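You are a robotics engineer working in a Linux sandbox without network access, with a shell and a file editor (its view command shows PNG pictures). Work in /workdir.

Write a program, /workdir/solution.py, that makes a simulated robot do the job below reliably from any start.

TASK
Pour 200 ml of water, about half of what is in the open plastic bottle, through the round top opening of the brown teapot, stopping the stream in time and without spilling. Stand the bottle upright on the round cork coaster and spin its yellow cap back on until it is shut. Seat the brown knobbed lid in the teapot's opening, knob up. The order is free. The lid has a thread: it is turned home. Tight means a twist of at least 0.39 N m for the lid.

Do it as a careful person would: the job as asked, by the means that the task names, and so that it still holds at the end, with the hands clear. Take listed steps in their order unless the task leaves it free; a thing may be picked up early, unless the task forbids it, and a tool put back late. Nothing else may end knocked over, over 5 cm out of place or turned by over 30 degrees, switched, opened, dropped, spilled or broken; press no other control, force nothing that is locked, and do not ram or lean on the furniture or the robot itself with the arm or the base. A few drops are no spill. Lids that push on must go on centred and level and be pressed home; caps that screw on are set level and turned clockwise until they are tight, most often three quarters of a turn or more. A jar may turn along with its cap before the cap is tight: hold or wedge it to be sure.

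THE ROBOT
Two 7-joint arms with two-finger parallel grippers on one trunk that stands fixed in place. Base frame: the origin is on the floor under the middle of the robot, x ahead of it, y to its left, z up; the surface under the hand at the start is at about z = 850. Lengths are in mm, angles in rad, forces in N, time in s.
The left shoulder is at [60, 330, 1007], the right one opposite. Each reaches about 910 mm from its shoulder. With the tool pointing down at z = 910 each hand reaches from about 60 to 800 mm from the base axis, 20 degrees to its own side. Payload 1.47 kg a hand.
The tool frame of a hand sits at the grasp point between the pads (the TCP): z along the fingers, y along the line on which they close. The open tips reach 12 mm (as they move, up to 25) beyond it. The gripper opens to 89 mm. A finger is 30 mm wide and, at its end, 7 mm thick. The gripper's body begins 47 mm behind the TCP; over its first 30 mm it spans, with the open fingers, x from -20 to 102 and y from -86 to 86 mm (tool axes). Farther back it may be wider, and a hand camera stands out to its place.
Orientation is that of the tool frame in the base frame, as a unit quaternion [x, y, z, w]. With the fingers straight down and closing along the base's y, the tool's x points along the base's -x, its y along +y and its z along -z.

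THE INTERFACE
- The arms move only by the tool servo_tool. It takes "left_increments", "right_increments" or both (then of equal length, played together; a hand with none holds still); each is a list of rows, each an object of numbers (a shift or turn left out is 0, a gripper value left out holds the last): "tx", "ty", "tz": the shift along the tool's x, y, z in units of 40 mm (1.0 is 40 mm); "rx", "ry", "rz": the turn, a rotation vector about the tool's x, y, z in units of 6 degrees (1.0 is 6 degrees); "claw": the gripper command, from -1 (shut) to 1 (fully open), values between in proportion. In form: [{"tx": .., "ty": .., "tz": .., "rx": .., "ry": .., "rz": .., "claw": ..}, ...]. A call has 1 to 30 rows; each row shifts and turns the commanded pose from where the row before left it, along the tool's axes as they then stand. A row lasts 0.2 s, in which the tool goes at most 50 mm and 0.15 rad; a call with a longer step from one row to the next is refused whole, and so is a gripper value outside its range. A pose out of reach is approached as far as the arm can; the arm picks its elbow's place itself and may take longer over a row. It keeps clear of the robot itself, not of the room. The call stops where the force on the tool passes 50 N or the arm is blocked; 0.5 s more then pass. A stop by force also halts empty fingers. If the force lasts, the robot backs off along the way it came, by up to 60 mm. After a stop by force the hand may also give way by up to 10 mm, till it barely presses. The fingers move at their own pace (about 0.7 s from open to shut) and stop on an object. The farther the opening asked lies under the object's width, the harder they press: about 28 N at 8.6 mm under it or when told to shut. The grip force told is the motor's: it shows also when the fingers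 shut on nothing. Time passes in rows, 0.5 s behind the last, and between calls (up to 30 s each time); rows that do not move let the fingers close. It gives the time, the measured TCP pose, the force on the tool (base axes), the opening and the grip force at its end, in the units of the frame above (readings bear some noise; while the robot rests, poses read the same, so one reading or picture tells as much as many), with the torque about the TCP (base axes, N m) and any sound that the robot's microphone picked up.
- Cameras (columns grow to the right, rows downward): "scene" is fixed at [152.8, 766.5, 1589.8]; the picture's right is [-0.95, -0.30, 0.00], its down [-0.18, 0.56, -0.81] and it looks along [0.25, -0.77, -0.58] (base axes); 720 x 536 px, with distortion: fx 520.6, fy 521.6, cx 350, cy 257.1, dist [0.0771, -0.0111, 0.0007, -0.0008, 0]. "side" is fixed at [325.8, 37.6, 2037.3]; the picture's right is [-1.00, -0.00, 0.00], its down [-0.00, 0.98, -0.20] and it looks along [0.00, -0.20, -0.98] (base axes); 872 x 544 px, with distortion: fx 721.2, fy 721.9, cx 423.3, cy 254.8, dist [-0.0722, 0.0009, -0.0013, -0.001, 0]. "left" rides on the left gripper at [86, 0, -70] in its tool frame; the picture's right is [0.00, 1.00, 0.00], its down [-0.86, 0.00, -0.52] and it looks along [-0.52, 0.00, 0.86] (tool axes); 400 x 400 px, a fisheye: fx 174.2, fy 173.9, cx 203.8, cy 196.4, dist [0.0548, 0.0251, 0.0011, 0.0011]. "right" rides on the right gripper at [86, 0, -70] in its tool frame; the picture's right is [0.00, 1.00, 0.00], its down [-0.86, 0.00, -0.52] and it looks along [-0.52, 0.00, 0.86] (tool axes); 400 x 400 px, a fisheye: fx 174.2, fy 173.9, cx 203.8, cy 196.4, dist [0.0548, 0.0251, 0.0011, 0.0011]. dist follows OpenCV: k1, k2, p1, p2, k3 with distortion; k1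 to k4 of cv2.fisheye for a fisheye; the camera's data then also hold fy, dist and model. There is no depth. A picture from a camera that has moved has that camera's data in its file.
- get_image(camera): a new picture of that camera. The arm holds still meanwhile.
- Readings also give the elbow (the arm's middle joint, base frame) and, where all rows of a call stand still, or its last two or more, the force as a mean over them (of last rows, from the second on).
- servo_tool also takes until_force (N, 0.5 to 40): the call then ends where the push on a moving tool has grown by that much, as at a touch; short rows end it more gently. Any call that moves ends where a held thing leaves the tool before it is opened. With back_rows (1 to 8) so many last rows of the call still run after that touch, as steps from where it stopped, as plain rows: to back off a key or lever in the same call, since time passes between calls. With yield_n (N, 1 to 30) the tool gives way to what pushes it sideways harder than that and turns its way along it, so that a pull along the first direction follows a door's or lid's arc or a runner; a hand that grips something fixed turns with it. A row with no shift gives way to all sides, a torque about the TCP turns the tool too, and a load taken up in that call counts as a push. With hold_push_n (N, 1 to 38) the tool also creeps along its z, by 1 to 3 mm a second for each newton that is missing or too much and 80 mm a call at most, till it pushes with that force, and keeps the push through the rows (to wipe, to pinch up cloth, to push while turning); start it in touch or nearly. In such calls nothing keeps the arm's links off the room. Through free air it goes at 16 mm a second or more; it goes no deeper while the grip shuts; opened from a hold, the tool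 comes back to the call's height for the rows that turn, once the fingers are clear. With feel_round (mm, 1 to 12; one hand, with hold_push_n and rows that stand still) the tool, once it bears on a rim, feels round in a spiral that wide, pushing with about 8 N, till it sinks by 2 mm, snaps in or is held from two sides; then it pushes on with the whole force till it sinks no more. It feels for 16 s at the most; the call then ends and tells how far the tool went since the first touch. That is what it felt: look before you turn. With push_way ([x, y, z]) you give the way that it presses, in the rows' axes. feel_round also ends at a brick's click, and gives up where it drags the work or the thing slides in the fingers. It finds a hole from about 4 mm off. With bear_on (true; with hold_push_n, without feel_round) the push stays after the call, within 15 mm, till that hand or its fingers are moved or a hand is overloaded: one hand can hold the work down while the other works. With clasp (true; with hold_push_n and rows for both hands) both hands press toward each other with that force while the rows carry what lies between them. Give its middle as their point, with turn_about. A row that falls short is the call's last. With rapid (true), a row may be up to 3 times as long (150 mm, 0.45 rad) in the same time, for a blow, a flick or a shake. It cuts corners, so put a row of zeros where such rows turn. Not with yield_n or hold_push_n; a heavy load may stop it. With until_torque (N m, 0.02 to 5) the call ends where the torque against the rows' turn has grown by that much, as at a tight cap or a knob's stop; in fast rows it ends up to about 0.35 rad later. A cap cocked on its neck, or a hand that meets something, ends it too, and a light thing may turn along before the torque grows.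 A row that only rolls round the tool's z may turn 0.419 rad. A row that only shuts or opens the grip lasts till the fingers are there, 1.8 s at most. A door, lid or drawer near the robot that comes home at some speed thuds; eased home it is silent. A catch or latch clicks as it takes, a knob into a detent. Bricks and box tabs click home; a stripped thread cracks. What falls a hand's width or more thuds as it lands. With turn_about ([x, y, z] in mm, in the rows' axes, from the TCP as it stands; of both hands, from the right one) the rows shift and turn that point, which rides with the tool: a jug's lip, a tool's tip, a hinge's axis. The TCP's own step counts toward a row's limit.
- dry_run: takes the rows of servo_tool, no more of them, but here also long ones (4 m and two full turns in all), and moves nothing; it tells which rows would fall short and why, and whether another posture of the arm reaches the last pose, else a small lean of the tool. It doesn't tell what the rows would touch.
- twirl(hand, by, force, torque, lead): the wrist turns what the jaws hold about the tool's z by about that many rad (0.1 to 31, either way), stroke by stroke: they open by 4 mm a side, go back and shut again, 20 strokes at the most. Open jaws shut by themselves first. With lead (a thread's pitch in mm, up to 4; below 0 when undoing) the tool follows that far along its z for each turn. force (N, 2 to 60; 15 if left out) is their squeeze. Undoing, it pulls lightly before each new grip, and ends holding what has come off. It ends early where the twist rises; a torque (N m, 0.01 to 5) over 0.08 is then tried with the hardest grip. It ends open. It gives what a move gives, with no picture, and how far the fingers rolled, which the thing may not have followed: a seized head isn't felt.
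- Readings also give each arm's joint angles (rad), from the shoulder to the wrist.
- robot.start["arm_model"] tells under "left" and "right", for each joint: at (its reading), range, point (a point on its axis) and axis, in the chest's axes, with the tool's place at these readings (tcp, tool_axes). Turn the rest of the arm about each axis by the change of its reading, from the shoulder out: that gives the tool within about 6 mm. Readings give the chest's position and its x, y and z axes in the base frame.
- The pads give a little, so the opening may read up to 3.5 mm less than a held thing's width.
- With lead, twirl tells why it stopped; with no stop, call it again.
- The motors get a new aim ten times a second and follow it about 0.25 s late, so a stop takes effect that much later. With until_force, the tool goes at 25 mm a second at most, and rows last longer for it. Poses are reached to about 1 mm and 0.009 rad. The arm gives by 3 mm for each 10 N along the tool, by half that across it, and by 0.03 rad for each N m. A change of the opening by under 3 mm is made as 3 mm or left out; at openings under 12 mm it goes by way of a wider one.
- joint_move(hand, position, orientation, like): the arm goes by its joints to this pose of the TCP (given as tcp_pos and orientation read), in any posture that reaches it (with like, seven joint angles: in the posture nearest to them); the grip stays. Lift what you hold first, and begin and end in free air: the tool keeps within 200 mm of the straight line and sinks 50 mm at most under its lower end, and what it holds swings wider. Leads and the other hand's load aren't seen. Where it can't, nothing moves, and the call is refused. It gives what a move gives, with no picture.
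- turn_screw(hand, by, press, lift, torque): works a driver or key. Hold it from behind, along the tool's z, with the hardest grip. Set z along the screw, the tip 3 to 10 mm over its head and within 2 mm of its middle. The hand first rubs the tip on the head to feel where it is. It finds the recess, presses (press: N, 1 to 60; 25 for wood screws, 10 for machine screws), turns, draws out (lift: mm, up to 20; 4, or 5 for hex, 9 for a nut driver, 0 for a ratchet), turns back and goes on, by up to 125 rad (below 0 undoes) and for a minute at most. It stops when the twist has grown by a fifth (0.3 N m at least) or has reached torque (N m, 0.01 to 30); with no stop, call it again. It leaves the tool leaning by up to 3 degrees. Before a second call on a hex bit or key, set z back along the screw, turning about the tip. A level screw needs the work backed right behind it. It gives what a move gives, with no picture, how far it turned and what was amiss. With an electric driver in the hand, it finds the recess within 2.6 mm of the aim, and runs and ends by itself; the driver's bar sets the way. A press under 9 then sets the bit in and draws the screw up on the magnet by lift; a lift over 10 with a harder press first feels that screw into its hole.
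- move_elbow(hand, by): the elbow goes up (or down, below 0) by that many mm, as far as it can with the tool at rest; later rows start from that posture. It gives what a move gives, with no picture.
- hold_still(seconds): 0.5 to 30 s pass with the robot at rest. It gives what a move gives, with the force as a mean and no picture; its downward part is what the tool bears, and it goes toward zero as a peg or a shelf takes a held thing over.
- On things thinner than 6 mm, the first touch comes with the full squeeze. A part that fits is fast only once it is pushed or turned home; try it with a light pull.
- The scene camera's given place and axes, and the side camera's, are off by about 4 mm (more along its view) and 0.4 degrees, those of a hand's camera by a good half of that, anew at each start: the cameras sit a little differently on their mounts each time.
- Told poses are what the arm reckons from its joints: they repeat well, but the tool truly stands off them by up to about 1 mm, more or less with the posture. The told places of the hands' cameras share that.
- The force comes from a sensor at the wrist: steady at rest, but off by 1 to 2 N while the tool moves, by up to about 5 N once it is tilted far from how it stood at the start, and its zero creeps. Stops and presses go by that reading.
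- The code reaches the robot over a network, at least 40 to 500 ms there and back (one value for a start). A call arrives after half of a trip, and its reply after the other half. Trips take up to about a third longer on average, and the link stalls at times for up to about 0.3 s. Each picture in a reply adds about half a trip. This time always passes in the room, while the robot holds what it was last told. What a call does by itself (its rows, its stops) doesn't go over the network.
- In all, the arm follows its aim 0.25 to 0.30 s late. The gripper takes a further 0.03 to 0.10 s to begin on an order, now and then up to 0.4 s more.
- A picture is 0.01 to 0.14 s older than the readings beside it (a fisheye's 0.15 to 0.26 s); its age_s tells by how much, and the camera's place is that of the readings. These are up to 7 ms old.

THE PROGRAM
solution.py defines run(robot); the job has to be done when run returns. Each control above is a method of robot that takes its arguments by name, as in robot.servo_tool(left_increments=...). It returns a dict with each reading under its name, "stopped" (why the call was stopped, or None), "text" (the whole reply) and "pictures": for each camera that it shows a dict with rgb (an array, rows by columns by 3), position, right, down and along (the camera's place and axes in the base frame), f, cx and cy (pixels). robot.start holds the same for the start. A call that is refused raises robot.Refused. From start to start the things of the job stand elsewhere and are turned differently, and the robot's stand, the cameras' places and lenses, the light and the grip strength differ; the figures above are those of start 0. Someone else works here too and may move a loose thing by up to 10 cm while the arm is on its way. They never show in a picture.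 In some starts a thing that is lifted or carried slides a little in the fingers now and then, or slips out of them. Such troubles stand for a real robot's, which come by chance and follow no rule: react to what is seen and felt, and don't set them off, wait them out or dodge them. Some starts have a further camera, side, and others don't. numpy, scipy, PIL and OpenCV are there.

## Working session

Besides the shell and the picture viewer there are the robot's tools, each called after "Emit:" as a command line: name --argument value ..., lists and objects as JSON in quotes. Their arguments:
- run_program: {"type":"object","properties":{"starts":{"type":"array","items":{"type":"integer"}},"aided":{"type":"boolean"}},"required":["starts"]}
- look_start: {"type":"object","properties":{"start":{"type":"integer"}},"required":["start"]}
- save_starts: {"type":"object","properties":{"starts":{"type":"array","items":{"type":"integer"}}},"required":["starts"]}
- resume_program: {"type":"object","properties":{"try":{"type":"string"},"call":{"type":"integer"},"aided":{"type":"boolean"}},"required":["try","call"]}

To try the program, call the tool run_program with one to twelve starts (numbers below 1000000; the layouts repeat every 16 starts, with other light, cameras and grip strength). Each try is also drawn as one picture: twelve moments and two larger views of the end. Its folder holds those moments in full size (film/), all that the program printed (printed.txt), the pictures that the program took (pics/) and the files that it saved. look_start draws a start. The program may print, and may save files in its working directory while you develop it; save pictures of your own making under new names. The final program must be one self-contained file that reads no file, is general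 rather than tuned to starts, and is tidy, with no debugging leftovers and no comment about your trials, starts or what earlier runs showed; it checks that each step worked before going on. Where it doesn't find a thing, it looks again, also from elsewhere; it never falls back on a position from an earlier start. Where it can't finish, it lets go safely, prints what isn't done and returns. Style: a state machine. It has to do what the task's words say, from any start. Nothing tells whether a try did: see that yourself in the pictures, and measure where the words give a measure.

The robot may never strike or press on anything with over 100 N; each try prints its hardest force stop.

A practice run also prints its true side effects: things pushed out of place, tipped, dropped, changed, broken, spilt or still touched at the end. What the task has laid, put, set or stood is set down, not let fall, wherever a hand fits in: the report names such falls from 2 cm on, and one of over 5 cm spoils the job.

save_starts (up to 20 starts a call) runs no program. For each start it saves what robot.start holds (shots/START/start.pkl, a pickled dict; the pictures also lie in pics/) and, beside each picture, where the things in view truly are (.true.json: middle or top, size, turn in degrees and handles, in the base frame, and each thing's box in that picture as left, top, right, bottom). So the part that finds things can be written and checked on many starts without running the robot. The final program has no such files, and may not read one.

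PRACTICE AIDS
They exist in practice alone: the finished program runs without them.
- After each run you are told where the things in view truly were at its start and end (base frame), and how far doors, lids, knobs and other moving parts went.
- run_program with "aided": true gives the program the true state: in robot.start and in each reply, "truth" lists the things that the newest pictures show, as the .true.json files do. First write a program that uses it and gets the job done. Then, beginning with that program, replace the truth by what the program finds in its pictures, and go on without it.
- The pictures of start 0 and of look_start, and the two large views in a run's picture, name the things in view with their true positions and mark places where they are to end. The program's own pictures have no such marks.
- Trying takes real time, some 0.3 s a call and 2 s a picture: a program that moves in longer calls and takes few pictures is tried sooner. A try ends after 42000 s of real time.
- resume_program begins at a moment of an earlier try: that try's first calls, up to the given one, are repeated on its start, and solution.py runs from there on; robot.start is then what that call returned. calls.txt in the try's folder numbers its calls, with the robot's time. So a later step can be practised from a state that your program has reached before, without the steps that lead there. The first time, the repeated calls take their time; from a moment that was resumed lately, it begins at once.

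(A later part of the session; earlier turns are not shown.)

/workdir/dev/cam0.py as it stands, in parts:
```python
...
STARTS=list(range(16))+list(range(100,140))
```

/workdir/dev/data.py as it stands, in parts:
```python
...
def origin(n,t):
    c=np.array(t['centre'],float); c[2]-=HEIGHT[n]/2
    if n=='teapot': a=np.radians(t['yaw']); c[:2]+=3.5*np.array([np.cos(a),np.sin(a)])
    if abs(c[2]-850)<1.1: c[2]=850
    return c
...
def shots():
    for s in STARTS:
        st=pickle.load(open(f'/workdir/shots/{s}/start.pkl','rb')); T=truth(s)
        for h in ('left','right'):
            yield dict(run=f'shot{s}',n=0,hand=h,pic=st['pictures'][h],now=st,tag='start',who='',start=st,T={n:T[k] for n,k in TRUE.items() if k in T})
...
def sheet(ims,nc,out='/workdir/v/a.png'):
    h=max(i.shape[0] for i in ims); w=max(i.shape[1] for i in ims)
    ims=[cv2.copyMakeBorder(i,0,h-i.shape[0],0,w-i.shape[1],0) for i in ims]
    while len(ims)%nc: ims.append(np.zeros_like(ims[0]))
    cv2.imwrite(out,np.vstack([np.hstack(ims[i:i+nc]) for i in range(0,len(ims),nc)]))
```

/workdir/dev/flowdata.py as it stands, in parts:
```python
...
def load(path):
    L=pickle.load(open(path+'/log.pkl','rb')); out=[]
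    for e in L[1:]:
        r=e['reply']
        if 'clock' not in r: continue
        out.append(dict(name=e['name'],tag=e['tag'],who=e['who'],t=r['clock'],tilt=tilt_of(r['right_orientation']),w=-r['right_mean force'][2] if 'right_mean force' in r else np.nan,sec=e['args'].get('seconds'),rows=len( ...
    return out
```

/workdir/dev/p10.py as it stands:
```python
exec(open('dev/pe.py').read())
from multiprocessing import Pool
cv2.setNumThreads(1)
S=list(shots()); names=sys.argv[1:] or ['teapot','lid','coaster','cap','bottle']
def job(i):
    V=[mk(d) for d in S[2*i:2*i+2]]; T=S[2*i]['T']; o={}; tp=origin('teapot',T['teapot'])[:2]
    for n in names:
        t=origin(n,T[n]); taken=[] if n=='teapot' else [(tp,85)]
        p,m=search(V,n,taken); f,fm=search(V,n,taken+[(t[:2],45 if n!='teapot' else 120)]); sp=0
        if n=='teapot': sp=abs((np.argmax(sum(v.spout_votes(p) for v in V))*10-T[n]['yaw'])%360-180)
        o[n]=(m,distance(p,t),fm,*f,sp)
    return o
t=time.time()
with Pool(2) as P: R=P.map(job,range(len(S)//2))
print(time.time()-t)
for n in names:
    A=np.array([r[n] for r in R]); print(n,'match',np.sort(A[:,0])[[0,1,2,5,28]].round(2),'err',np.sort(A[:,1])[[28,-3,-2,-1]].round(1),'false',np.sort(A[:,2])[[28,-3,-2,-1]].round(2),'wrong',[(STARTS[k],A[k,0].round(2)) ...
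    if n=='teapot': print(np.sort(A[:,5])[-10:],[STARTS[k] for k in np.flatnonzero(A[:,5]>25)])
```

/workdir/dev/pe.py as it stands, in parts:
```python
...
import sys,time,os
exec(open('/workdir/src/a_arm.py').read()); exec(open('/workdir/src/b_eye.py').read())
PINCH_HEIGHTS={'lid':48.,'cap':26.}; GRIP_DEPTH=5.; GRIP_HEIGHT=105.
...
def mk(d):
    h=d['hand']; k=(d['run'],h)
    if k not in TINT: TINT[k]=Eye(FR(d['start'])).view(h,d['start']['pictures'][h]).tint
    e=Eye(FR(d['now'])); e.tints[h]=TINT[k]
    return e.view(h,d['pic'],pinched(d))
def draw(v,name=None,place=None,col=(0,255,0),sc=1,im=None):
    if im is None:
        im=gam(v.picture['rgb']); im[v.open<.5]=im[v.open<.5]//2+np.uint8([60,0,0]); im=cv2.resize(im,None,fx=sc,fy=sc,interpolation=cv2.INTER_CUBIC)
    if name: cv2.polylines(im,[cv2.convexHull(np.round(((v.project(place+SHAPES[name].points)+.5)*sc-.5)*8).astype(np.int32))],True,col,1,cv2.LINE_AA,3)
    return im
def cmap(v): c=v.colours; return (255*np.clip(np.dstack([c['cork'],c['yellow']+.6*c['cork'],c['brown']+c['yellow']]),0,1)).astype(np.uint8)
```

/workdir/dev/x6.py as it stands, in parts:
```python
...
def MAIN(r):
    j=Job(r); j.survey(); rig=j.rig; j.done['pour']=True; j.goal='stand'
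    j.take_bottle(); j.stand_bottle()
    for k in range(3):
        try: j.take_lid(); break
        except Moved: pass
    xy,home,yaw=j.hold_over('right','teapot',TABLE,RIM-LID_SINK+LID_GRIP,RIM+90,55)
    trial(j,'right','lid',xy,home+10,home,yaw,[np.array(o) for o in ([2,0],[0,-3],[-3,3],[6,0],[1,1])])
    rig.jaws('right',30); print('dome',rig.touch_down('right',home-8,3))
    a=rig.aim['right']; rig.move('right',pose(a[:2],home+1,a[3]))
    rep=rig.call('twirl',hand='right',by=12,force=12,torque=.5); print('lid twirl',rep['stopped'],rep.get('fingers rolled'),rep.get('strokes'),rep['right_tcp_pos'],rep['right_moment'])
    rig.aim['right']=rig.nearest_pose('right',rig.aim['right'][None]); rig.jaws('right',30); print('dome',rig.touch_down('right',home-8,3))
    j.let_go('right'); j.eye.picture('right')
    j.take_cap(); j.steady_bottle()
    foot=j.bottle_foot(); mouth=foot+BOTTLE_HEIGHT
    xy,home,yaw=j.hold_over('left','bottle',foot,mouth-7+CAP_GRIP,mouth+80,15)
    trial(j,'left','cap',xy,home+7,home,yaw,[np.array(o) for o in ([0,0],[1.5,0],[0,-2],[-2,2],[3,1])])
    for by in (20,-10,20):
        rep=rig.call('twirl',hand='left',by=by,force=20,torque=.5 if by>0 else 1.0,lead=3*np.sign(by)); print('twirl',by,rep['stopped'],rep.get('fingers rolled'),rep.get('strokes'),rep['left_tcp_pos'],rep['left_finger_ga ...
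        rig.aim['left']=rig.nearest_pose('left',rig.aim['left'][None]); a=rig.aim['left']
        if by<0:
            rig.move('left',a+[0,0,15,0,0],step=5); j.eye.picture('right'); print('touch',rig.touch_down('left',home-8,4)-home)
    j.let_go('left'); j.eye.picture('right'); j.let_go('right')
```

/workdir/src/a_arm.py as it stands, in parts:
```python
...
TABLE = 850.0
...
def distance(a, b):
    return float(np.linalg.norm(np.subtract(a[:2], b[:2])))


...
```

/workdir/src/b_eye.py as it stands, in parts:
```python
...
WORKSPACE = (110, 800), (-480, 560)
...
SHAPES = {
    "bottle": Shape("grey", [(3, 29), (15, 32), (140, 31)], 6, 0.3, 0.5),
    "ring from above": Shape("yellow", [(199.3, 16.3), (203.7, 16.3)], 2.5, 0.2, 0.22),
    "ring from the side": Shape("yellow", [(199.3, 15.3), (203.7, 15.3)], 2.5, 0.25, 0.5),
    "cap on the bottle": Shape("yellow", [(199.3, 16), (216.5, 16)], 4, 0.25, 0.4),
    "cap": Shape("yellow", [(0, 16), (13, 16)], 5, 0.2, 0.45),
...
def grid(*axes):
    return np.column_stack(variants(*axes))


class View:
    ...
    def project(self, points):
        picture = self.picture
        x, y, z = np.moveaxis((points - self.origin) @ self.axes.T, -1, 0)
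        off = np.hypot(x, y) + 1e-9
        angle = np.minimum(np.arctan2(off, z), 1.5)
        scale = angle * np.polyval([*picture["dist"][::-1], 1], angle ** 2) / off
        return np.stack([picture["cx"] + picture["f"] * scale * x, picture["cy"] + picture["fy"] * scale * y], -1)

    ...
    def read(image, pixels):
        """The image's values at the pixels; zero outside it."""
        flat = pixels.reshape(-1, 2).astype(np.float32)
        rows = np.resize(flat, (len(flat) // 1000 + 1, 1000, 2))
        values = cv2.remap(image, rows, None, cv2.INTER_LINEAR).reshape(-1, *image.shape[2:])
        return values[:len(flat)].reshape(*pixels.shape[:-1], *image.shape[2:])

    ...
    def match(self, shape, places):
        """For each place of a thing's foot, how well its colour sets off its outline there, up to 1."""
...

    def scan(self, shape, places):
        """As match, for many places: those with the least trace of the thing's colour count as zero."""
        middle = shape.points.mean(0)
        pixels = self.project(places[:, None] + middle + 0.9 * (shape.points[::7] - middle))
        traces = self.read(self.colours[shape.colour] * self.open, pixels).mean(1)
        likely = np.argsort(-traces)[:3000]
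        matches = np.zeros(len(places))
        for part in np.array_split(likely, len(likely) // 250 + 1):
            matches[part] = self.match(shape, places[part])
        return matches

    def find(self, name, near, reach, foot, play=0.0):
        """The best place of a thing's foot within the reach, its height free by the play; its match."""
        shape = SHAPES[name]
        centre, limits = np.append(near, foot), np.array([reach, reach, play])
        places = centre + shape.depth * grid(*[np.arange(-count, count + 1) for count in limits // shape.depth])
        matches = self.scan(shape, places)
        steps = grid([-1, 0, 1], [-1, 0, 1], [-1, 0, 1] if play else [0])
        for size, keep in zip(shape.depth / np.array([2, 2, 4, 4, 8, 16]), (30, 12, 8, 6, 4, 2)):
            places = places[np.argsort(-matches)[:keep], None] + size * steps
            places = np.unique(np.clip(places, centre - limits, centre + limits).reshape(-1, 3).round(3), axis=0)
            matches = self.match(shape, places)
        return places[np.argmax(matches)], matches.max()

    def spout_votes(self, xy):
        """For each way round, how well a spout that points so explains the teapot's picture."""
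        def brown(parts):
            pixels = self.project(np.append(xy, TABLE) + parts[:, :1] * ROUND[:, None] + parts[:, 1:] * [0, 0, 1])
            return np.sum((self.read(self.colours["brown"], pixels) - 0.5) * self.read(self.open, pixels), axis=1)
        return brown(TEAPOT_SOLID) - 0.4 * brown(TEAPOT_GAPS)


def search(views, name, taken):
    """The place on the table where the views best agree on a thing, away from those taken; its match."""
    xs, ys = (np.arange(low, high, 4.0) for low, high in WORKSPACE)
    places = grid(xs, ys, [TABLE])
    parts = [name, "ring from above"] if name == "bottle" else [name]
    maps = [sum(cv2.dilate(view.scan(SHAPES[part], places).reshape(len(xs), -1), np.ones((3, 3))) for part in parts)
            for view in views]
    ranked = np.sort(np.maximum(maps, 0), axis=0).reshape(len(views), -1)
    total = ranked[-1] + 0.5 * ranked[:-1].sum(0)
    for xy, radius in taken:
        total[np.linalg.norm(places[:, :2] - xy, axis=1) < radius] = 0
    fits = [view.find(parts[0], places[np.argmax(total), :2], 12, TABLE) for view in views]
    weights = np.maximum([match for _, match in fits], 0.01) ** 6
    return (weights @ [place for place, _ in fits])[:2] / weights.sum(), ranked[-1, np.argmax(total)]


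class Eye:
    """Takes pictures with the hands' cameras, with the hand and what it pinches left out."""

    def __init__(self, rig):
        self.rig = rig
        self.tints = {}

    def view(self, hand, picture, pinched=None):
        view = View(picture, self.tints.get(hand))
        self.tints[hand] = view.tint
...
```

```bash
cd /workdir && cat dev/cam0.py dev/t7.py dev/fake.py dev/eye_truth.py dev/logwrap.py dev/x4.py dev/show.py && cat > dev/p11.py <<'E'
exec(open('dev/pe.py').read())
cv2.setNumThreads(1)
S=list(shots())
for i in range(0,len(S)//2,1):
    V=[mk(d) for d in S[2*i:2*i+2]]; T=S[2*i]['T']; t=origin('bottle',T['bottle']); tp=origin('teapot',T['teapot'])[:2]
    p,m=search(V,'bottle',[(tp,85)])
    if distance(p,t)>15:
        print(STARTS[i],'true',t.round(),'found',p.round(),round(m,2))
        for v in V:
            print('   true',[ (n,v.find(n,t[:2],10,TABLE)[1].round(2)) for n in ('bottle','ring from above')],'false',[ (n,v.find(n,p,10,TABLE)[1].round(2)) for n in ('bottle','ring from above')])
E
python3 dev/p11.py
```

```text
import numpy as np, cv2, pickle, json, glob
def project(p,X):
    c=(np.asarray(X,float)-p['position'])@np.array([p['right'],p['down'],p['along']]).T
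    k=p['dist']
    if p['model']=='fisheye':
        r=np.hypot(c[...,0],c[...,1])+1e-9; t=np.arctan2(r,c[...,2]); t2=t*t
        s=t*(1+t2*(k[0]+t2*(k[1]+t2*(k[2]+t2*k[3]))))/r; x,y=c[...,0]*s,c[...,1]*s
    else:
        x,y=c[...,0]/c[...,2],c[...,1]/c[...,2]; r2=x*x+y*y; s=1+r2*(k[0]+r2*(k[1]+r2*k[4]))
        x,y=x*s+2*k[2]*x*y+k[3]*(r2+2*x*x),y*s+k[2]*(r2+2*y*y)+2*k[3]*x*y
    return np.stack([p['f']*x+p['cx'],p['fy']*y+p['cy']],-1)
def unproject(p,uv):
    uv=np.asarray(uv,float).reshape(-1,1,2); K=np.array([[p['f'],0,p['cx']],[0,p['fy'],p['cy']],[0,0,1]])
    n=(cv2.fisheye.undistortPoints(uv,K,np.array(p['dist'])) if p['model']=='fisheye' else cv2.undistortPoints(uv,K,np.array(p['dist']))).reshape(-1,2)
    return np.c_[n,np.ones(len(n))]@np.array([p['right'],p['down'],p['along']])
def truth(s):
    th={}
    for f in [f for k in STARTS if k%16==s%16 for f in glob.glob(f'/workdir/shots/{k}/pics/*.true.json')]:
        for t in json.load(open(f))['things']: th[t['name']]=t
    return th
STARTS=list(range(16))+list(range(100,140))
exec(open('dev/fake.py').read())
SRC=''.join(open(f).read() for f in ['src/a_arm.py','dev/eye_truth.py','src/c_rig.py','src/c_gauge.py','src/d_job.py'])
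SRC=SRC.replace("        return sum(np.where(margin < 0","        WHY.append([(m<0).sum() for m,_ in margins_and_comforts])\n        return sum(np.where(margin < 0")
ns={'WHY':[]}; exec(SRC,ns)
oc=ns['Job'].choose
def ch(s,*a,**k):
    ns['WHY'].clear()
    try: return oc(s,*a,**k)
    except ns['Setback']:
        print('   why',dict(zip('linkfloor handfloor wrist-things hand-things other stand own1 own2 limits ease'.split(),np.sum(ns['WHY'],0).tolist())),'aim',s.rig.aim[a[0]].round(1),s.rig.joints(a[0]).round(2)); raise
ns['Job'].choose=ch
Fake=make(ns); Job=ns['Job']; Job.dose=lambda s,w: print('   pour yaw %.0f side %d lift %d'%(np.degrees(w[0]),w[1],w[2]),end='')
og=Job.let_go
def lg(s,h):
    if s.held[h]=='bottle': s.rig.robot.truth['water bottle']['centre'][:2]=list(s.rig.place(h)[:2]+5*ns['heading'](s.rig.aim[h][3])[:2])
    og(s,h)
Job.let_go=lg
for s in [int(a) for a in sys.argv[1:]] or range(16):
    f=Fake(pickle.load(open(f'shots/{s}/start.pkl','rb')),truth(s)); t=time.time(); j=Job(f)
    try: j.run(); print(all(j.done.values()),' start',s,'ok %.1fs'%(time.time()-t),'sim',round(f.clock))
    except ns['Setback'] as e:
        import traceback; print(' start',s,'FAIL',e,[x.name for x in traceback.extract_tb(e.__traceback__)][2:])
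# offline stand-in for the robot: kinematics only, to try the planning on many layouts
import pickle, sys, time, numpy as np
exec(open('/workdir/dev/cam0.py').read())
def make(ns):
    Rot=ns['Rotation']
    class Fake:
        class Refused(Exception): pass
        def __init__(s,start,T):
            s.start=dict(start); s.arms={h:ns['Arm'](start,h) for h in ('left','right')}; s.q={h:s.arms[h].at.copy() for h in s.arms}
            s.truth=T; s.gap={'left':89,'right':89}; s.clock=0; s.tag=''; s.job=None; s.trace=[]
        def rep(s):
            o=dict(stopped=None,clock=s.clock,text='')
            for h,a in s.arms.items():
                p,R,_,_=a.forward(s.q[h]); o[h+'_tcp_pos']=p[0].tolist(); o[h+'_orientation']=Rot.from_matrix(R[0]).as_quat().tolist()
                o[h+'_joint angles']=s.q[h].tolist(); o[h+'_finger_gap']=s.gap[h]; o[h+'_mean force']=[0,0,0]; o[h+'_force']=[0,0,0]; o[h+'_moment']=[0,0,0]
            return o
        def servo_tool(s,**kw):
            for h,a in s.arms.items():
                if h+'_increments' not in kw: continue
                p,R,_,_=a.forward(s.q[h]); p=p[0]; R=R[0]
                for r in kw[h+'_increments']:
                    t=40*np.array([r.get(k,0) for k in ('tx','ty','tz')]); w=np.radians(6)*np.array([r.get(k,0) for k in ('rx','ry','rz')])
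                    assert np.linalg.norm(t)<=50 and np.linalg.norm(w)<=.15,(t,w)
                    p=p+R@t; R=R@Rot.from_rotvec(w).as_matrix(); s.clock+=.2
                    s.q[h]=a.solve(s.q[h][None],p[None],R[None],4)[0][0]
                    if 'claw' in r:
                        s.gap[h]=(r['claw']+1)*44.5
                        if s.gap[h]<54: s.gap[h]=57 if abs(R[2,2])<.5 else (20 if h=='right' else 31)
            s.clock+=.5
            return s.rep()
        def joint_move(s,hand,position,orientation,like):
            s.trace.append((hand,np.round(like,1))); s.q[hand]=np.array(like); s.clock+=3; return s.rep()
        def __getattr__(s,n): return lambda **kw: s.rep()
    return Fake
TRUE={'bottle':'water bottle','teapot':'teapot','lid':'teapot lid','cap':'lid','coaster':'coaster'}
class Eye:
    def __init__(s,rig): s.rig=rig; s.spout=0.
    def xy(s,n):
        if TRUE[n] not in s.rig.robot.truth: return None
        t=s.rig.robot.truth[TRUE[n]]; c=np.array(t['centre'][:2])
        if n=='teapot': c=c+3.5*heading(np.radians(t['yaw']))[:2]; s.spout=np.radians(t['yaw']+180)
        return c
    def survey(s,at): return {n:s.xy(n) for n in TRUE if s.xy(n) is not None}
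    def locate(s,hand,name,near,foot):
        s.rig.robot.tag='loc_'+name; s.rig.call('get_image',camera=hand); return s.xy(name)
    def in_hand(s,hand,name,first):
        s.rig.robot.tag='hand_'+name; rep=s.rig.call('get_image',camera=hand)
        t=[t for t in rep.get('truth') or [] if t['name']==TRUE[name]]
        return (np.array(t[0]['centre'])-s.rig.place(hand))@s.rig.turn(hand) if t else None
    def picture(s,cam): s.rig.robot.tag='pic'; s.rig.call('get_image',camera=cam)
    def facing_away(s,hand): return (1 if hand=='left' else -1)*s.rig.turn(hand)[1,0]<.7
    def has_left(s,hand,name,xy): return distance(s.xy(name),xy)>12

# ---- development wrapper
import pickle as _pickle, sys as _sys, time as _time, traceback as _tb
class Logged:
    def __init__(s,robot):
        s.r=robot; s.start=robot.start; s.Refused=robot.Refused; s.truth={}; s.log=[]; s.tag=''; s.n=0; s.t0=_time.time(); s.last=dict(robot.start)
        s.note(robot.start); s.log.append(dict(n=0,name='start',args={},tag='start',who='start',reply=robot.start))
    def note(s,rep):
        for t in rep.get('truth') or []: s.truth[t['name']]=t
    def __getattr__(s,name):
        f=getattr(s.r,name)
        def call(**kw):
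            who=[fr.name for fr in _tb.extract_stack() if fr.filename.endswith('solution.py') and fr.name not in ('run','call','<module>','glide')]
            try: rep=f(**kw)
            except s.Refused as e:
                s.n+=1; print('  REFUSED',name,who,e); raise
            s.n+=1; s.note(rep); s.last.update(rep)
            s.log.append(dict(n=s.n,name=name,args=kw,tag=s.tag,who='/'.join(who),reply=rep,now={k:v for k,v in s.last.items() if k not in('pictures','text','truth','arm_model')},truth=dict(s.truth))); s.tag=''
            if rep.get('stopped') and 'as much as was asked' not in rep['stopped'] and 'torque asked for' not in rep['stopped'] and 'left the tool' not in rep['stopped']: print('  STOP',s.n,'/'.join(who),rep['stopped'][:150])
            if 'heard' in rep: print('  HEARD',s.n,'/'.join(who),rep['heard'])
            return rep
        return call
def run(robot):
    r=Logged(robot)
    try: MAIN(r)
    finally: _pickle.dump(r.log,open('log.pkl','wb'))
def MAIN(r): Job(r).run()
_cg=Job.check_grip
def cg(s,h):
    m=_cg(s,h)
    if m>2.5: print('  slide',s.rig.robot.n,s.held[h],s.slide[h].round(1),s.rig.gap(h))
    return m
Job.check_grip=cg
def MAIN(r):
    j=Job(r); j.run(); print('poured %.0f'%j.poured,[k for k,v in j.done.items() if not v],[(e['reply'].get('fingers rolled'),e['reply']['left_tcp_pos'][2]) for e in r.log if e['name']=='twirl'])
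import pickle,sys,numpy as np
L=pickle.load(open('/workdir/runs/'+sys.argv[1]+'/log.pkl','rb')); h=sys.argv[2]; a,b=int(sys.argv[3]),int(sys.argv[4])
for e in L[a:b]:
    r=e['reply']
    if h+'_tcp_pos' in r: print(e['n'],e['name'][:6],e['who'].replace('MAIN/','')[-38:],r['clock'],r[h+'_tcp_pos'],'q',r[h+'_orientation'],'F',r[h+'_force'],'M',r[h+'_moment'],r[h+'_finger_gap'],r[h+'_gripper_force'],(r.get('stopped') or '')[:70],r.get('heard',''),*([r[h+'_joint angles']] if len(sys.argv)>5 else []))
    else: print(e['n'],e['name'],e['tag'],*[(n,t['centre']) for n,t in e.get('truth',{}).items() if e['tag'] and n=={'bottle':'water bottle','teapot':'teapot','lid':'teapot lid','cap':'lid','coaster':'coaster'}.get(e['tag'].split('_')[-1])])
14 true [291.  78. 850.] found [ 624. -332.] 0.66
   true [('bottle', np.float64(0.6)), ('ring from above', np.float64(0.25))] false [('bottle', np.float64(0.2)), ('ring from above', np.float64(0.65))]
   true [('bottle', np.float64(0.64)), ('ring from above', np.float64(0.26))] false [('bottle', np.float64(0.2)), ('ring from above', np.float64(0.0))]
105 true [336.  24. 850.] found [ 601. -342.] 0.67
   true [('bottle', np.float64(0.63)), ('ring from above', np.float64(0.06))] false [('bottle', np.float64(0.26)), ('ring from above', np.float64(0.67))]
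   true [('bottle', np.float64(0.72)), ('ring from above', np.float64(0.2))] false [('bottle', np.float64(0.28)), ('ring from above', np.float64(0.01))]
107 true [290. 105. 850.] found [ 603. -285.] 0.7
   true [('bottle', np.float64(0.61)), ('ring from above', np.float64(0.21))] false [('bottle', np.float64(0.1)), ('ring from above', np.float64(0.63))]
   true [('bottle', np.float64(0.76)), ('ring from above', np.float64(0.48))] false [('bottle', np.float64(0.18)), ('ring from above', np.float64(0.0))]
118 true [268. 100. 850.] found [ 657. -338.] 0.66
   true [('bottle', np.float64(0.55)), ('ring from above', np.float64(0.3))] false [('bottle', np.float64(0.27)), ('ring from above', np.float64(0.66))]
   true [('bottle', np.float64(0.68)), ('ring from above', np.float64(0.37))] false [('bottle', np.float64(0.34)), ('ring from above', np.float64(0.19))]
123 true [290. 105. 850.] found [ 615. -301.] 0.62
   true [('bottle', np.float64(0.65)), ('ring from above', np.float64(0.19))] false [('bottle', np.float64(0.19)), ('ring from above', np.float64(0.63))]
   true [('bottle', np.float64(0.75)), ('ring from above', np.float64(0.28))] false [('bottle', np.float64(0.2)), ('ring from above', np.float64(0.02))]
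124 true [496. -10. 850.] found [ 651. -277.] 0.6
   true [('bottle', np.float64(0.54)), ('ring from above', np.float64(0.53))] false [('bottle', np.float64(0.23)), ('ring from above', np.float64(0.0))]
   true [('bottle', np.float64(0.64)), ('ring from above', np.float64(0.48))] false [('bottle', np.float64(0.23)), ('ring from above', np.float64(0.4))]
126 true [291.  78. 850.] found [ 615. -396.] 0.62
   true [('bottle', np.float64(0.28)), ('ring from above', np.float64(0.33))] false [('bottle', np.float64(0.18)), ('ring from above', np.float64(0.57))]
   true [('bottle', np.float64(0.49)), ('ring from above', np.float64(0.33))] false [('bottle', np.float64(0.15)), ('ring from above', np.float64(0.0))]
130 true [256. 122. 850.] found [ 593. -281.] 0.66
   true [('bottle', np.float64(0.43)), ('ring from above', np.float64(0.35))] false [('bottle', np.float64(0.21)), ('ring from above', np.float64(0.68))]
   true [('bottle', np.float64(0.62)), ('ring from above', np.float64(0.34))] false [('bottle', np.float64(0.19)), ('ring from above', np.float64(0.0))]
131 true [360.  66. 850.] found [ 658. -348.] 0.56
   true [('bottle', np.float64(0.45)), ('ring from above', np.float64(0.15))] false [('bottle', np.float64(0.15)), ('ring from above', np.float64(0.48))]
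   true [('bottle', np.float64(0.61)), ('ring from above', np.float64(0.28))] false [('bottle', np.float64(0.3)), ('ring from above', np.float64(0.11))]
134 true [268. 100. 850.] found [ 642. -339.] 0.73
   true [('bottle', np.float64(0.46)), ('ring from above', np.float64(0.29))] false [('bottle', np.float64(0.34)), ('ring from above', np.float64(0.73))]
   true [('bottle', np.float64(0.73)), ('ring from above', np.float64(0.39))] false [('bottle', np.float64(0.34)), ('ring from above', np.float64(0.0))]
138 true [199. 225. 850.] found [ 600. -327.] 0.59
   true [('bottle', np.float64(0.25)), ('ring from above', np.float64(0.41))] false [('bottle', np.float64(0.09)), ('ring from above', np.float64(0.63))]
   true [('bottle', np.float64(0.71)), ('ring from above', np.float64(0.0))] false [('bottle', np.float64(0.26)), ('ring from above', np.float64(0.03))]
139 true [290. 105. 850.] found [ 429. -394.] 0.49
   true [('bottle', np.float64(0.28)), ('ring from above', np.float64(0.35))] false [('bottle', np.float64(0.4)), ('ring from above', np.float64(0.08))]
   true [('bottle', np.float64(0.46)), ('ring from above', np.float64(0.33))] false [('bottle', np.float64(0.25)), ('ring from above', np.float64(0.02))]
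```

```bash
cd /workdir && python3 - <<'E'
s=open('src/b_eye.py').read()
old=s[s.index("    def scan(self"):s.index("    def find(self")]
new='''    def scan(self, shape, places):
        """As match, for many places: those where the thing's colour hardly changes count as zero."""
        pixels = self.project(places[:, None] + shape.points[::5])
        middle = pixels.mean(axis=1, keepdims=True)
        inner, outer = (self.read(self.colours[shape.colour], middle + scale * (pixels - middle)) for scale in (0.8, 1.6))
        traces = np.mean((inner - 0.7 * outer) * self.read(self.open, pixels), axis=1)
        likely = np.argsort(-traces)[:3000]
        matches = np.zeros(len(places))
        for part in np.array_split(likely, len(likely) // 250 + 1):
            matches[part] = self.match(shape, places[part])
        return matches

'''
s=s.replace(old,new)
old=s[s.index("def search("):s.index("class Eye")]
new='''def search(views, name, taken):
    """The place on the table where the views best agree on a thing, away from those taken.

    Also how well it matches there, and how near its best rival elsewhere comes, as a share.
    """
    xs, ys = (np.arange(low, high, 4.0) for low, high in WORKSPACE)
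    places = grid(xs, ys, [TABLE])

    def chart(view, part):
        matches = view.scan(SHAPES[part], places).reshape(len(xs), -1)
        return np.maximum(cv2.dilate(matches, np.ones((3, 3))), 0).ravel()

    charts = np.sort([chart(view, name) * (1 + chart(view, "ring from above") if name == "bottle" else 1)
                      for view in views], axis=0)
    total = charts[-1] + 0.5 * charts[:-1].sum(0)
    for xy, radius in taken:
        total[np.linalg.norm(places[:, :2] - xy, axis=1) < radius] = 0
    best = np.argmax(total)
    rival = total[np.linalg.norm(places - places[best], axis=1) > 2 * SHAPES[name].points[:, 0].max()].max()
    fits = [view.find(name, places[best, :2], 12, TABLE) for view in views]
    weights = np.maximum([match for _, match in fits], 0.01) ** 6
    return (weights @ [place for place, _ in fits])[:2] / weights.sum(), charts[-1, best], rival / (total[best] + 1e-9)


'''
s=s.replace(old,new)
open('src/b_eye.py','w').write(s)
s=open('dev/p10.py').read()
s=s.replace("p,m=search(V,n,taken); f,fm=search(V,n,taken+[(t[:2],45 if n!='teapot' else 120)])","p,m,rv=search(V,n,taken); f,fm,_=search(V,n,taken+[(t[:2],65 if n!='teapot' else 120)])").replace("fm,*f,sp)","fm,*f,sp,rv)").replace("'wrong',","'rival',np.sort(A[:,6])[[28,-6,-3,-2,-1]].round(2),'wrong',").replace("A[k,0].round(2))","A[k,0].round(2),A[k,6].round(2))")
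open('dev/p10.py','w').write(s)
E
python3 dev/p10.py
```

```text
174.7241394519806
teapot match [0.48 0.51 0.53 0.55 0.64] err [ 5.2  9.6 10.3 11.2] false [0.16 0.27 0.28 0.3 ] rival [0.25 0.36 0.37 0.47 0.5 ] wrong []
[  4.   4.   4.   4.   5.   5.   5.  30. 160. 180.] [104, 117, 136]
lid match [0.75 0.76 0.77 0.78 0.81] err [3.  6.8 6.8 7. ] false [0.4  0.48 0.5  0.55] rival [0.44 0.49 0.51 0.51 0.62] wrong []
coaster match [0.78 0.8  0.8  0.81 0.82] err [2.9 6.  6.7 7.3] false [0.37 0.5  0.5  0.51] rival [0.42 0.51 0.54 0.55 0.56] wrong []
cap match [0.39 0.48 0.48 0.53 0.74] err [ 4.6  8.2  8.6 11.2] false [0.4  0.56 0.64 0.65] rival [0.51 0.65 0.8  0.82 0.94] wrong []
bottle match [0.41 0.5  0.56 0.67 0.88] err [  4.4  11.2  14.  466.3] false [0.48 0.61 0.62 0.66] rival [0.5  0.81 0.9  0.91 0.95] wrong [(104, np.float64(0.5), np.float64(0.91))]
```

```bash
cd /workdir && cat > dev/p12.py <<'E'
exec(open('dev/pe.py').read())
S=list(shots()); ims=[]
for s in (104,117,136,8):
    i=STARTS.index(s); V=[mk(d) for d in S[2*i:2*i+2]]; T=S[2*i]['T']; t=origin('teapot',T['teapot'])
    p,m,_=search(V,'teapot',[])
    print(s,S[2*i]['now']['left_tcp_pos'],S[2*i]['now']['right_tcp_pos'],t.round(),p.round(),(T['teapot']['yaw']+180)%360)
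    for v in V:
        print('  ',v.spout_votes(p).round(1).tolist())
        q=v.find('teapot',p,15,TABLE)[0]; vv=v.spout_votes(q[:2]); print('  own',q.round(),np.argmax(vv)*10,vv.max().round(1))
        c=v.project(t+[0,0,60]).round().astype(int); x0,y0=np.clip(c-60,0,280)
        ims+= [draw(v,'teapot',np.append(p,850),sc=3)[3*y0:3*y0+360,3*x0:3*x0+360], cv2.resize(cmap(v),None,fx=3,fy=3)[3*y0:3*y0+360,3*x0:3*x0+360]]
sheet(ims,4)
E
python3 dev/p12.py
```

```text
104 [390.7, 1.1, 1176.6] [317.1, -229.5, 1225.0] [ 648. -315.  850.] [ 645. -317.] 320.0
   [-0.800000011920929, -1.0, -1.600000023841858, -1.600000023841858, -1.600000023841858, -1.600000023841858, -1.600000023841858, -1.399999976158142, -1.7000000476837158, -1.399999976158142, -0.800000011920929, 0.10000000149011612, -0.20000000298023224, 1.2999999523162842, 1.600000023841858, 2.0, 1.899999976158142, -0.699999988079071, -1.600000023841858, -1.7000000476837158, -1.399999976158142, -1.399999976158142, -1.399999976158142, -1.399999976158142, -1.399999976158142, -1.399999976158142, -1.2000000476837158, 0.20000000298023224, -0.30000001192092896, -0.800000011920929, 0.800000011920929, 0.5, 1.7000000476837158, 1.100000023841858, 0.4000000059604645, -0.20000000298023224]
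  own [ 641. -316.  850.] 140 2.1
   [-1.600000023841858, -1.7000000476837158, -1.100000023841858, -1.100000023841858, -2.0999999046325684, -3.0999999046325684, -3.0999999046325684, -2.200000047683716, -2.0999999046325684, -2.200000047683716, -2.5999999046325684, -2.700000047683716, -2.700000047683716, -0.20000000298023224, 3.200000047683716, 1.899999976158142, 1.2999999523162842, 1.2000000476837158, 1.100000023841858, -0.699999988079071, -3.200000047683716, -2.700000047683716, -2.5999999046325684, -2.0999999046325684, -1.899999976158142, -2.0999999046325684, -1.7000000476837158, -1.600000023841858, -1.7000000476837158, -2.0999999046325684, -2.0, -0.30000001192092896, 2.799999952316284, -0.5, -1.7000000476837158, -0.699999988079071]
  own [ 650. -317.  850.] 320 3.0
117 [316.8, 47.6, 1176.9] [269.2, -173.8, 1300.1] [ 623. -330.  850.] [ 617. -325.] 90.0
   [-0.699999988079071, -0.800000011920929, -1.600000023841858, -1.600000023841858, -1.600000023841858, -1.0, -0.6000000238418579, -1.5, -0.10000000149011612, 1.100000023841858, 0.6000000238418579, 1.5, 2.299999952316284, 2.200000047683716, 1.7999999523162842, 1.7999999523162842, 1.7999999523162842, -0.6000000238418579, -2.0, -1.7000000476837158, -1.399999976158142, -1.399999976158142, -1.399999976158142, -1.7000000476837158, -1.7999999523162842, -1.7000000476837158, -0.20000000298023224, 1.2000000476837158, 1.100000023841858, 0.5, 0.0, 0.699999988079071, 0.6000000238418579, 0.6000000238418579, -0.30000001192092896, -0.0]
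  own [ 613. -322.  850.] 120 2.5
   [-0.5, -1.2000000476837158, -1.0, -2.0, -2.200000047683716, -1.899999976158142, -1.2999999523162842, -0.699999988079071, 1.899999976158142, 2.0999999046325684, 2.0, 1.2999999523162842, 2.0, 0.4000000059604645, -0.0, 0.20000000298023224, 1.0, 1.7999999523162842, -0.0, -2.0, -3.299999952316284, -3.700000047683716, -2.700000047683716, -0.800000011920929, -0.6000000238418579, 0.10000000149011612, 0.0, -0.8999999761581421, -0.8999999761581421, -0.20000000298023224, -0.0, 0.6000000238418579, -1.0, -2.0, -1.100000023841858, -1.7999999523162842]
  own [ 619. -327.  850.] 90 2.3
136 [320.2, -1.7, 1250.9] [303.7, -247.2, 1218.8] [ 648. -315.  850.] [ 645. -319.] 320.0
   [-0.699999988079071, -0.6000000238418579, -1.2999999523162842, -1.600000023841858, -1.600000023841858, -1.600000023841858, -1.5, -1.399999976158142, -1.399999976158142, -1.600000023841858, -0.800000011920929, -0.699999988079071, -0.800000011920929, -0.699999988079071, 1.2000000476837158, 1.7999999523162842, 1.7999999523162842, 0.699999988079071, -1.899999976158142, -1.899999976158142, -1.5, -1.399999976158142, -1.399999976158142, -1.399999976158142, -1.5, -2.0999999046325684, -2.299999952316284, -2.0, -1.2999999523162842, -1.2999999523162842, -1.0, -1.2000000476837158, 0.8999999761581421, 0.6000000238418579, 0.6000000238418579, -0.10000000149011612]
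  own [ 644. -322.  850.] 150 1.8
   [-0.6000000238418579, -1.5, -1.0, -1.100000023841858, -1.399999976158142, -2.799999952316284, -2.9000000953674316, -2.9000000953674316, -3.0, -3.200000047683716, -3.0, -3.0999999046325684, -2.9000000953674316, -1.0, 2.200000047683716, 1.600000023841858, 1.899999976158142, 2.299999952316284, 0.4000000059604645, 2.0, -2.4000000953674316, -3.0, -2.700000047683716, -2.4000000953674316, -2.299999952316284, -2.200000047683716, -1.7999999523162842, -2.200000047683716, -2.700000047683716, -2.700000047683716, -1.399999976158142, 0.20000000298023224, 2.5, 0.800000011920929, -0.8999999761581421, -0.10000000149011612]
  own [ 647. -314.  850.] 320 3.3
8 [458.6, 64.8, 1208.5] [321.2, -334.1, 1198.6] [ 648. -315.  850.] [ 648. -315.] 320.0
   [-2.200000047683716, -2.799999952316284, -2.700000047683716, -3.0, -2.799999952316284, -2.4000000953674316, -2.4000000953674316, -2.5999999046325684, -2.5999999046325684, -2.700000047683716, -0.6000000238418579, 0.4000000059604645, 2.700000047683716, 1.600000023841858, 3.299999952316284, 0.6000000238418579, -2.299999952316284, -3.5, -3.299999952316284, -2.700000047683716, -2.9000000953674316, -2.5, -2.799999952316284, -3.0, -2.5999999046325684, -2.9000000953674316, -1.100000023841858, -0.5, -1.5, -1.7999999523162842, 0.5, -0.800000011920929, 2.700000047683716, 0.800000011920929, -0.5, -1.399999976158142]
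  own [ 648. -316.  850.] 140 3.3
   [-0.800000011920929, -0.4000000059604645, -1.399999976158142, -0.30000001192092896, -1.5, -1.2000000476837158, -2.700000047683716, -3.0, -3.0, -2.799999952316284, -2.799999952316284, -2.5999999046325684, -0.8999999761581421, -0.5, 1.2000000476837158, 0.4000000059604645, -0.10000000149011612, 0.20000000298023224, 1.0, 1.899999976158142, 0.5, -2.0999999046325684, -3.0, -3.0999999046325684, -3.0, -3.0, -3.0, -3.0999999046325684, -3.0, -2.799999952316284, -2.9000000953674316, -1.0, 3.9000000953674316, -0.10000000149011612, -0.4000000059604645, -0.8999999761581421]
  own [ 648. -314.  850.] 320 4.0
```

View /workdir/v/a.png

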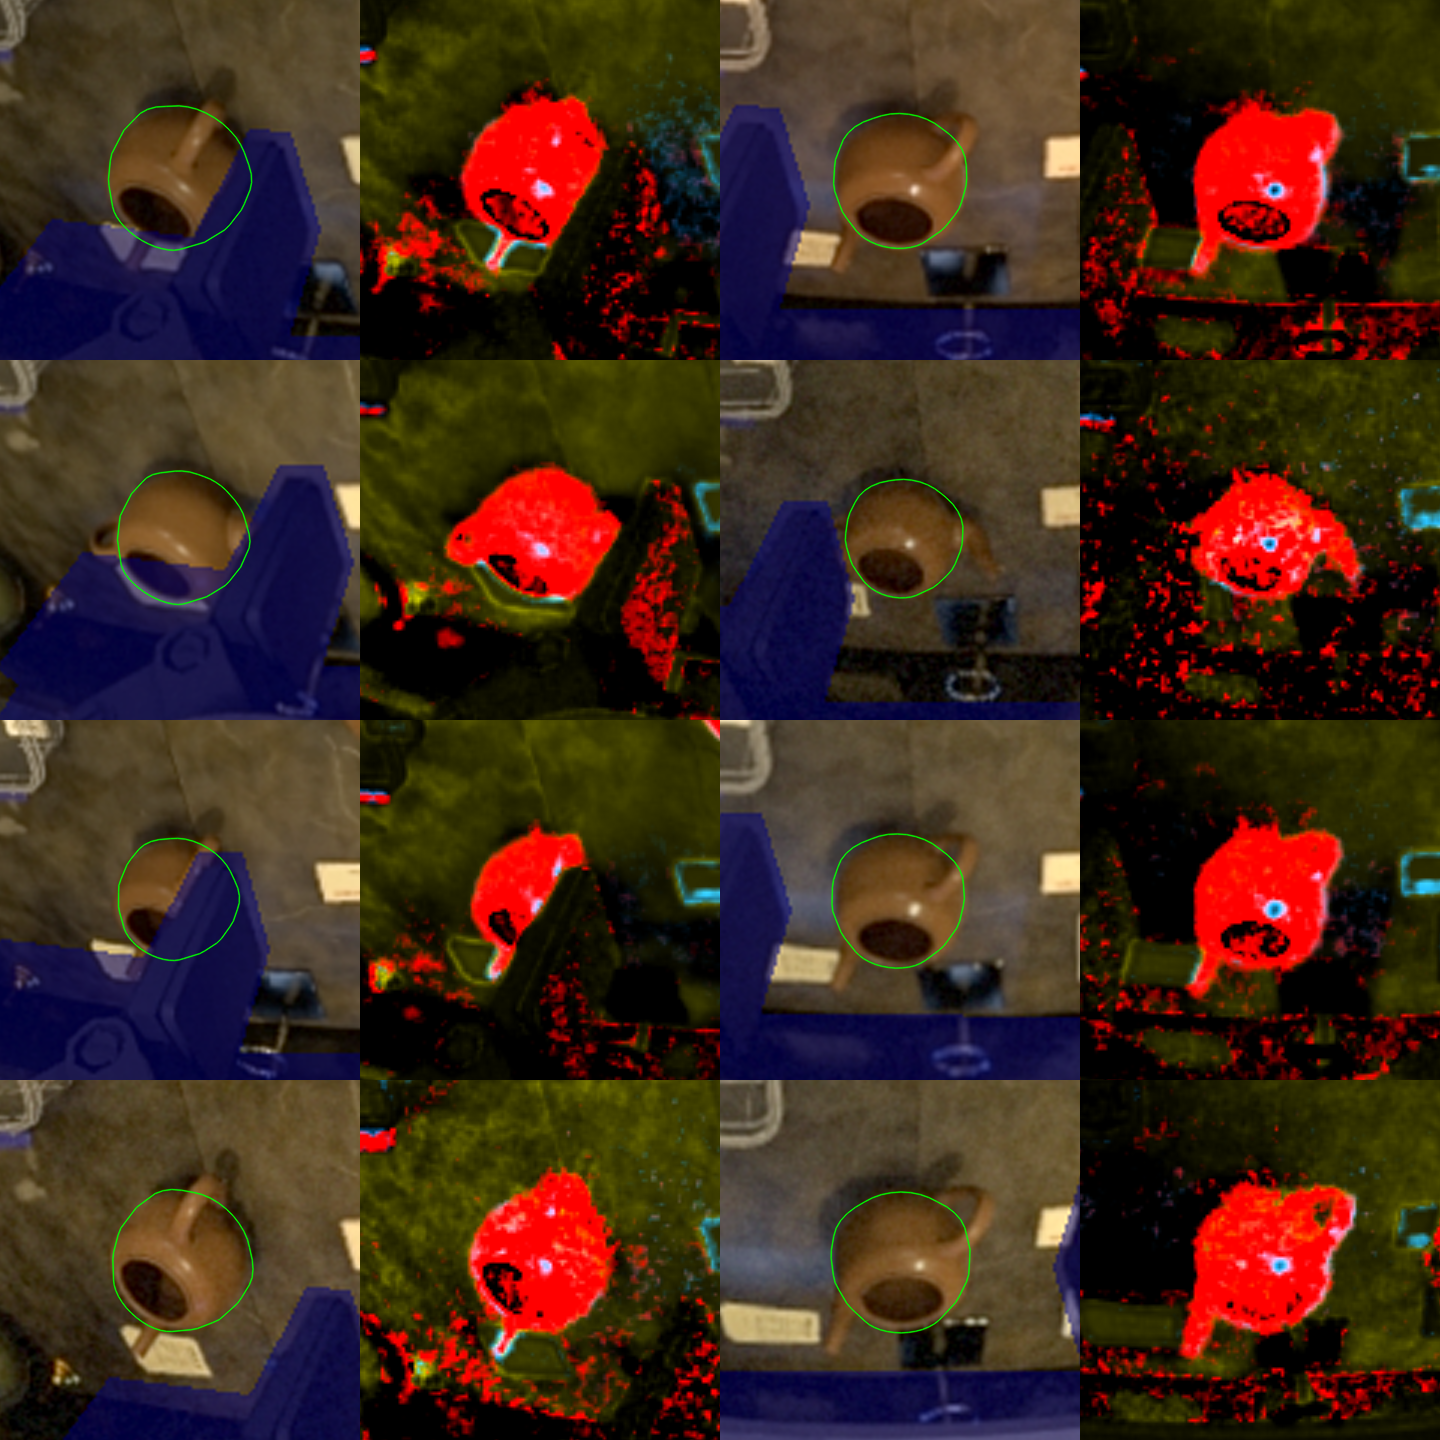

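```bash
cd /workdir && ls runs && cat > dev/q1.py <<'E'
import pickle,glob,numpy as np
for f in sorted(glob.glob('runs/*/log.pkl')):
    L=pickle.load(open(f,'rb')); last={}
    for e in L:
        for t in e['reply'].get('truth') or []:
            n=t['name']; c=np.array(t['centre'])
            if n in last and np.linalg.norm((c-last[n][0])[:2])>15 and abs(c[2]-last[n][0][2])<3 and c[2]<965 and abs(c[2]-last[n][2])<1.5:
                print(f.split('/')[1],n,last[n][0],'->',c,'between',last[n][1],e['n'],e['who'],e.get('now',{}).get('right_tcp_pos'))
            last[n]=(c,e['n'],last[n][2] if n in last else c[2])
E
python3 dev/q1.py; cat dev/x6.py dev/x2.py
```

```text
002_start3
003_start3
004_start3
005_start14
005_start3
006_start14
009_start3
010_start1
010_start17
010_start19
010_start2
010_start3
010_start4
010_start7
010_start9
011_start17
011_start2
011_start23
011_start34
011_start39
011_start7
012_start0
012_start1
012_start2
012_start4
012_start5
012_start6
012_start7
012_start8
013_start0
013_start4
013_start7
014_start5
014_start8
015_start5
015_start8
012_start4 teapot lid [ 361. -233.  870.] -> [ 326. -182.  870.] between 132 133 MAIN/take_lid/pinch/move [360.0, -232.7, 930.2]
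012_start6 teapot lid [ 367. -213.  870.] -> [ 350. -268.  870.] between 127 128 MAIN/take_lid/pinch/move [366.0, -213.5, 929.8]
def trial(j,hand,name,xy,top,home,yaw,offs):
    rig=j.rig; r=rig.robot
    for off in offs:
        rig.move(hand,pose(xy+off,top+8,yaw),step=8); rig.settle(hand,pose(xy+off,top+4,yaw))
        z=rig.touch_down(hand,home-8,4); F=rig.now[hand+'_force']
        rep=rig.call('servo_tool',**{hand+'_increments':[{}]*3},**(dict(hold_push_n=9,feel_round=5) if z-home>2.5 else {})); 
        p=rig.place(hand); print(name,off,'touch %.1f'%(z-home),F,'feel',(p-[*xy,home]).round(1),'t%.0f'%(rep['clock']-r.log[-2]['reply']['clock']),rig.now[hand+'_force'],(rep['stopped'] or '')[:90],{k:v for k,v in rep.items() if 'left_' not in k and 'right_' not in k and 'allow' not in k and k not in('text','pictures','truth','clock','stopped','chest position','chest axes')})
        rig.aim[hand]=rig.nearest_pose(hand,rig.aim[hand][None])
        if off is not offs[-1]: rig.move(hand,pose(p[:2],top+8,yaw),step=5)
        j.eye.picture('right')
        if name=='lid': xy=j.eye.xy('teapot')
def MAIN(r):
    j=Job(r); j.survey(); rig=j.rig; j.done['pour']=True; j.goal='stand'
    j.take_bottle(); j.stand_bottle()
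    for k in range(3):
        try: j.take_lid(); break
        except Moved: pass
    xy,home,yaw=j.hold_over('right','teapot',TABLE,RIM-LID_SINK+LID_GRIP,RIM+90,55)
    trial(j,'right','lid',xy,home+10,home,yaw,[np.array(o) for o in ([2,0],[0,-3],[-3,3],[6,0],[1,1])])
    rig.jaws('right',30); print('dome',rig.touch_down('right',home-8,3))
    a=rig.aim['right']; rig.move('right',pose(a[:2],home+1,a[3]))
    rep=rig.call('twirl',hand='right',by=12,force=12,torque=.5); print('lid twirl',rep['stopped'],rep.get('fingers rolled'),rep.get('strokes'),rep['right_tcp_pos'],rep['right_moment'])
    rig.aim['right']=rig.nearest_pose('right',rig.aim['right'][None]); rig.jaws('right',30); print('dome',rig.touch_down('right',home-8,3))
    j.let_go('right'); j.eye.picture('right')
    j.take_cap(); j.steady_bottle()
    foot=j.bottle_foot(); mouth=foot+BOTTLE_HEIGHT
    xy,home,yaw=j.hold_over('left','bottle',foot,mouth-7+CAP_GRIP,mouth+80,15)
    trial(j,'left','cap',xy,home+7,home,yaw,[np.array(o) for o in ([0,0],[1.5,0],[0,-2],[-2,2],[3,1])])
    for by in (20,-10,20):
        rep=rig.call('twirl',hand='left',by=by,force=20,torque=.5 if by>0 else 1.0,lead=3*np.sign(by)); print('twirl',by,rep['stopped'],rep.get('fingers rolled'),rep.get('strokes'),rep['left_tcp_pos'],rep['left_finger_gap']); j.eye.picture('right')
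        rig.aim['left']=rig.nearest_pose('left',rig.aim['left'][None]); a=rig.aim['left']
        if by<0:
            rig.move('left',a+[0,0,15,0,0],step=5); j.eye.picture('right'); print('touch',rig.touch_down('left',home-8,4)-home)
    j.let_go('left'); j.eye.picture('right'); j.let_go('right')
# calibration: pour on the table, so that the report gives the exact amount
RIM+=75; CARRY+=40
def MAIN(r):
    j=Job(r); j.survey(); rig=j.rig
    rng=np.random.default_rng(int(abs(r.start['left_tcp_pos'][0]*10+r.start['right_tcp_pos'][1]*1000)))
    real=j.at['teapot']; j.at['teapot']=np.array([520.,-40]); j.spout=0.
    j.park('left'); fake=j.at['teapot']; j.at['teapot']=real
    j.cost_of_pouring0=j.cost_of_pouring
    def seq(q,p):
        j.at['teapot']=fake; c=j.cost_of_pouring0(q,p); j.at['teapot']=real; return c
    og=j.grip
    def jig(n,tag):
        o=[]; aim=rig.aim['right']
        for i in range(n):
            rig.glide('right',[aim+[0,0,(i+1)%2*1.5,0,0]]); r.tag=tag; o.append(rig.weigh('right',.6)[0])
        return np.mean(o)
    W={}
    def grip(h,n): W['empty']=jig(10,'empty'); og(h,n)
    j.grip=grip
    globals()['RIM']-=75
    def seq(q,p):
        j.at['teapot']=fake; globals()['RIM']+=75; c=j.cost_of_pouring0(q,p); j.at['teapot']=real; globals()['RIM']-=75; return c
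    j.grasp_bottle(seq); aim=rig.aim['right']
    rig.move('right',pose(aim[:2],aim[2]+12,aim[3]),step=5); W['full']=jig(10,'full')
    rig.move('right',pose(aim[:2],CARRY,aim[3]),step=20)
    j.at['teapot']=fake; globals()['RIM']+=75
    turn, side = variants(np.radians(np.arange(-170, 171, 10)), [-1, 1])
    route = j.choose("right", j.pour_route(rig.aim["right"][3] + turn, side), j.room("right", floor=TABLE + 42))
    yaw, side = route[1, 3], np.sign(route[1, 4])
    rig.move('right',*route[:4],step=22)
    W['a']=jig(10,'before')
    step=rng.choice([1.5,2,3,4]); last=rng.uniform(85,92); tilts=list(np.arange(last,71,-step)[::-1]); hold=rng.choice([4,6,9])
    for tilt in [68]+tilts:
        rig.glide('right',[j.pour_pose(yaw,side*np.radians(tilt))]); t=rig.now['clock']
        while rig.now['clock']<t+(hold if tilt!=tilts[-1] else 12) and (tilt>68 or rig.now['clock']<t+1): r.tag='flow'; rig.weigh('right',.5)
    r.tag='back'; rig.glide('right',[j.pour_pose(yaw,side*np.radians(t)) for t in (last-5,last-11,72,67,64)])
    W['b']=jig(10,'after')
    print('side',side,'step',step,'hold',hold,'last %.1f'%last,'bottle %.0f g'%((W['full']-W['empty'])/.00981),'poured %.0f'%((W['a']-W['b'])/.00981),'gap',rig.gap('right'))
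```

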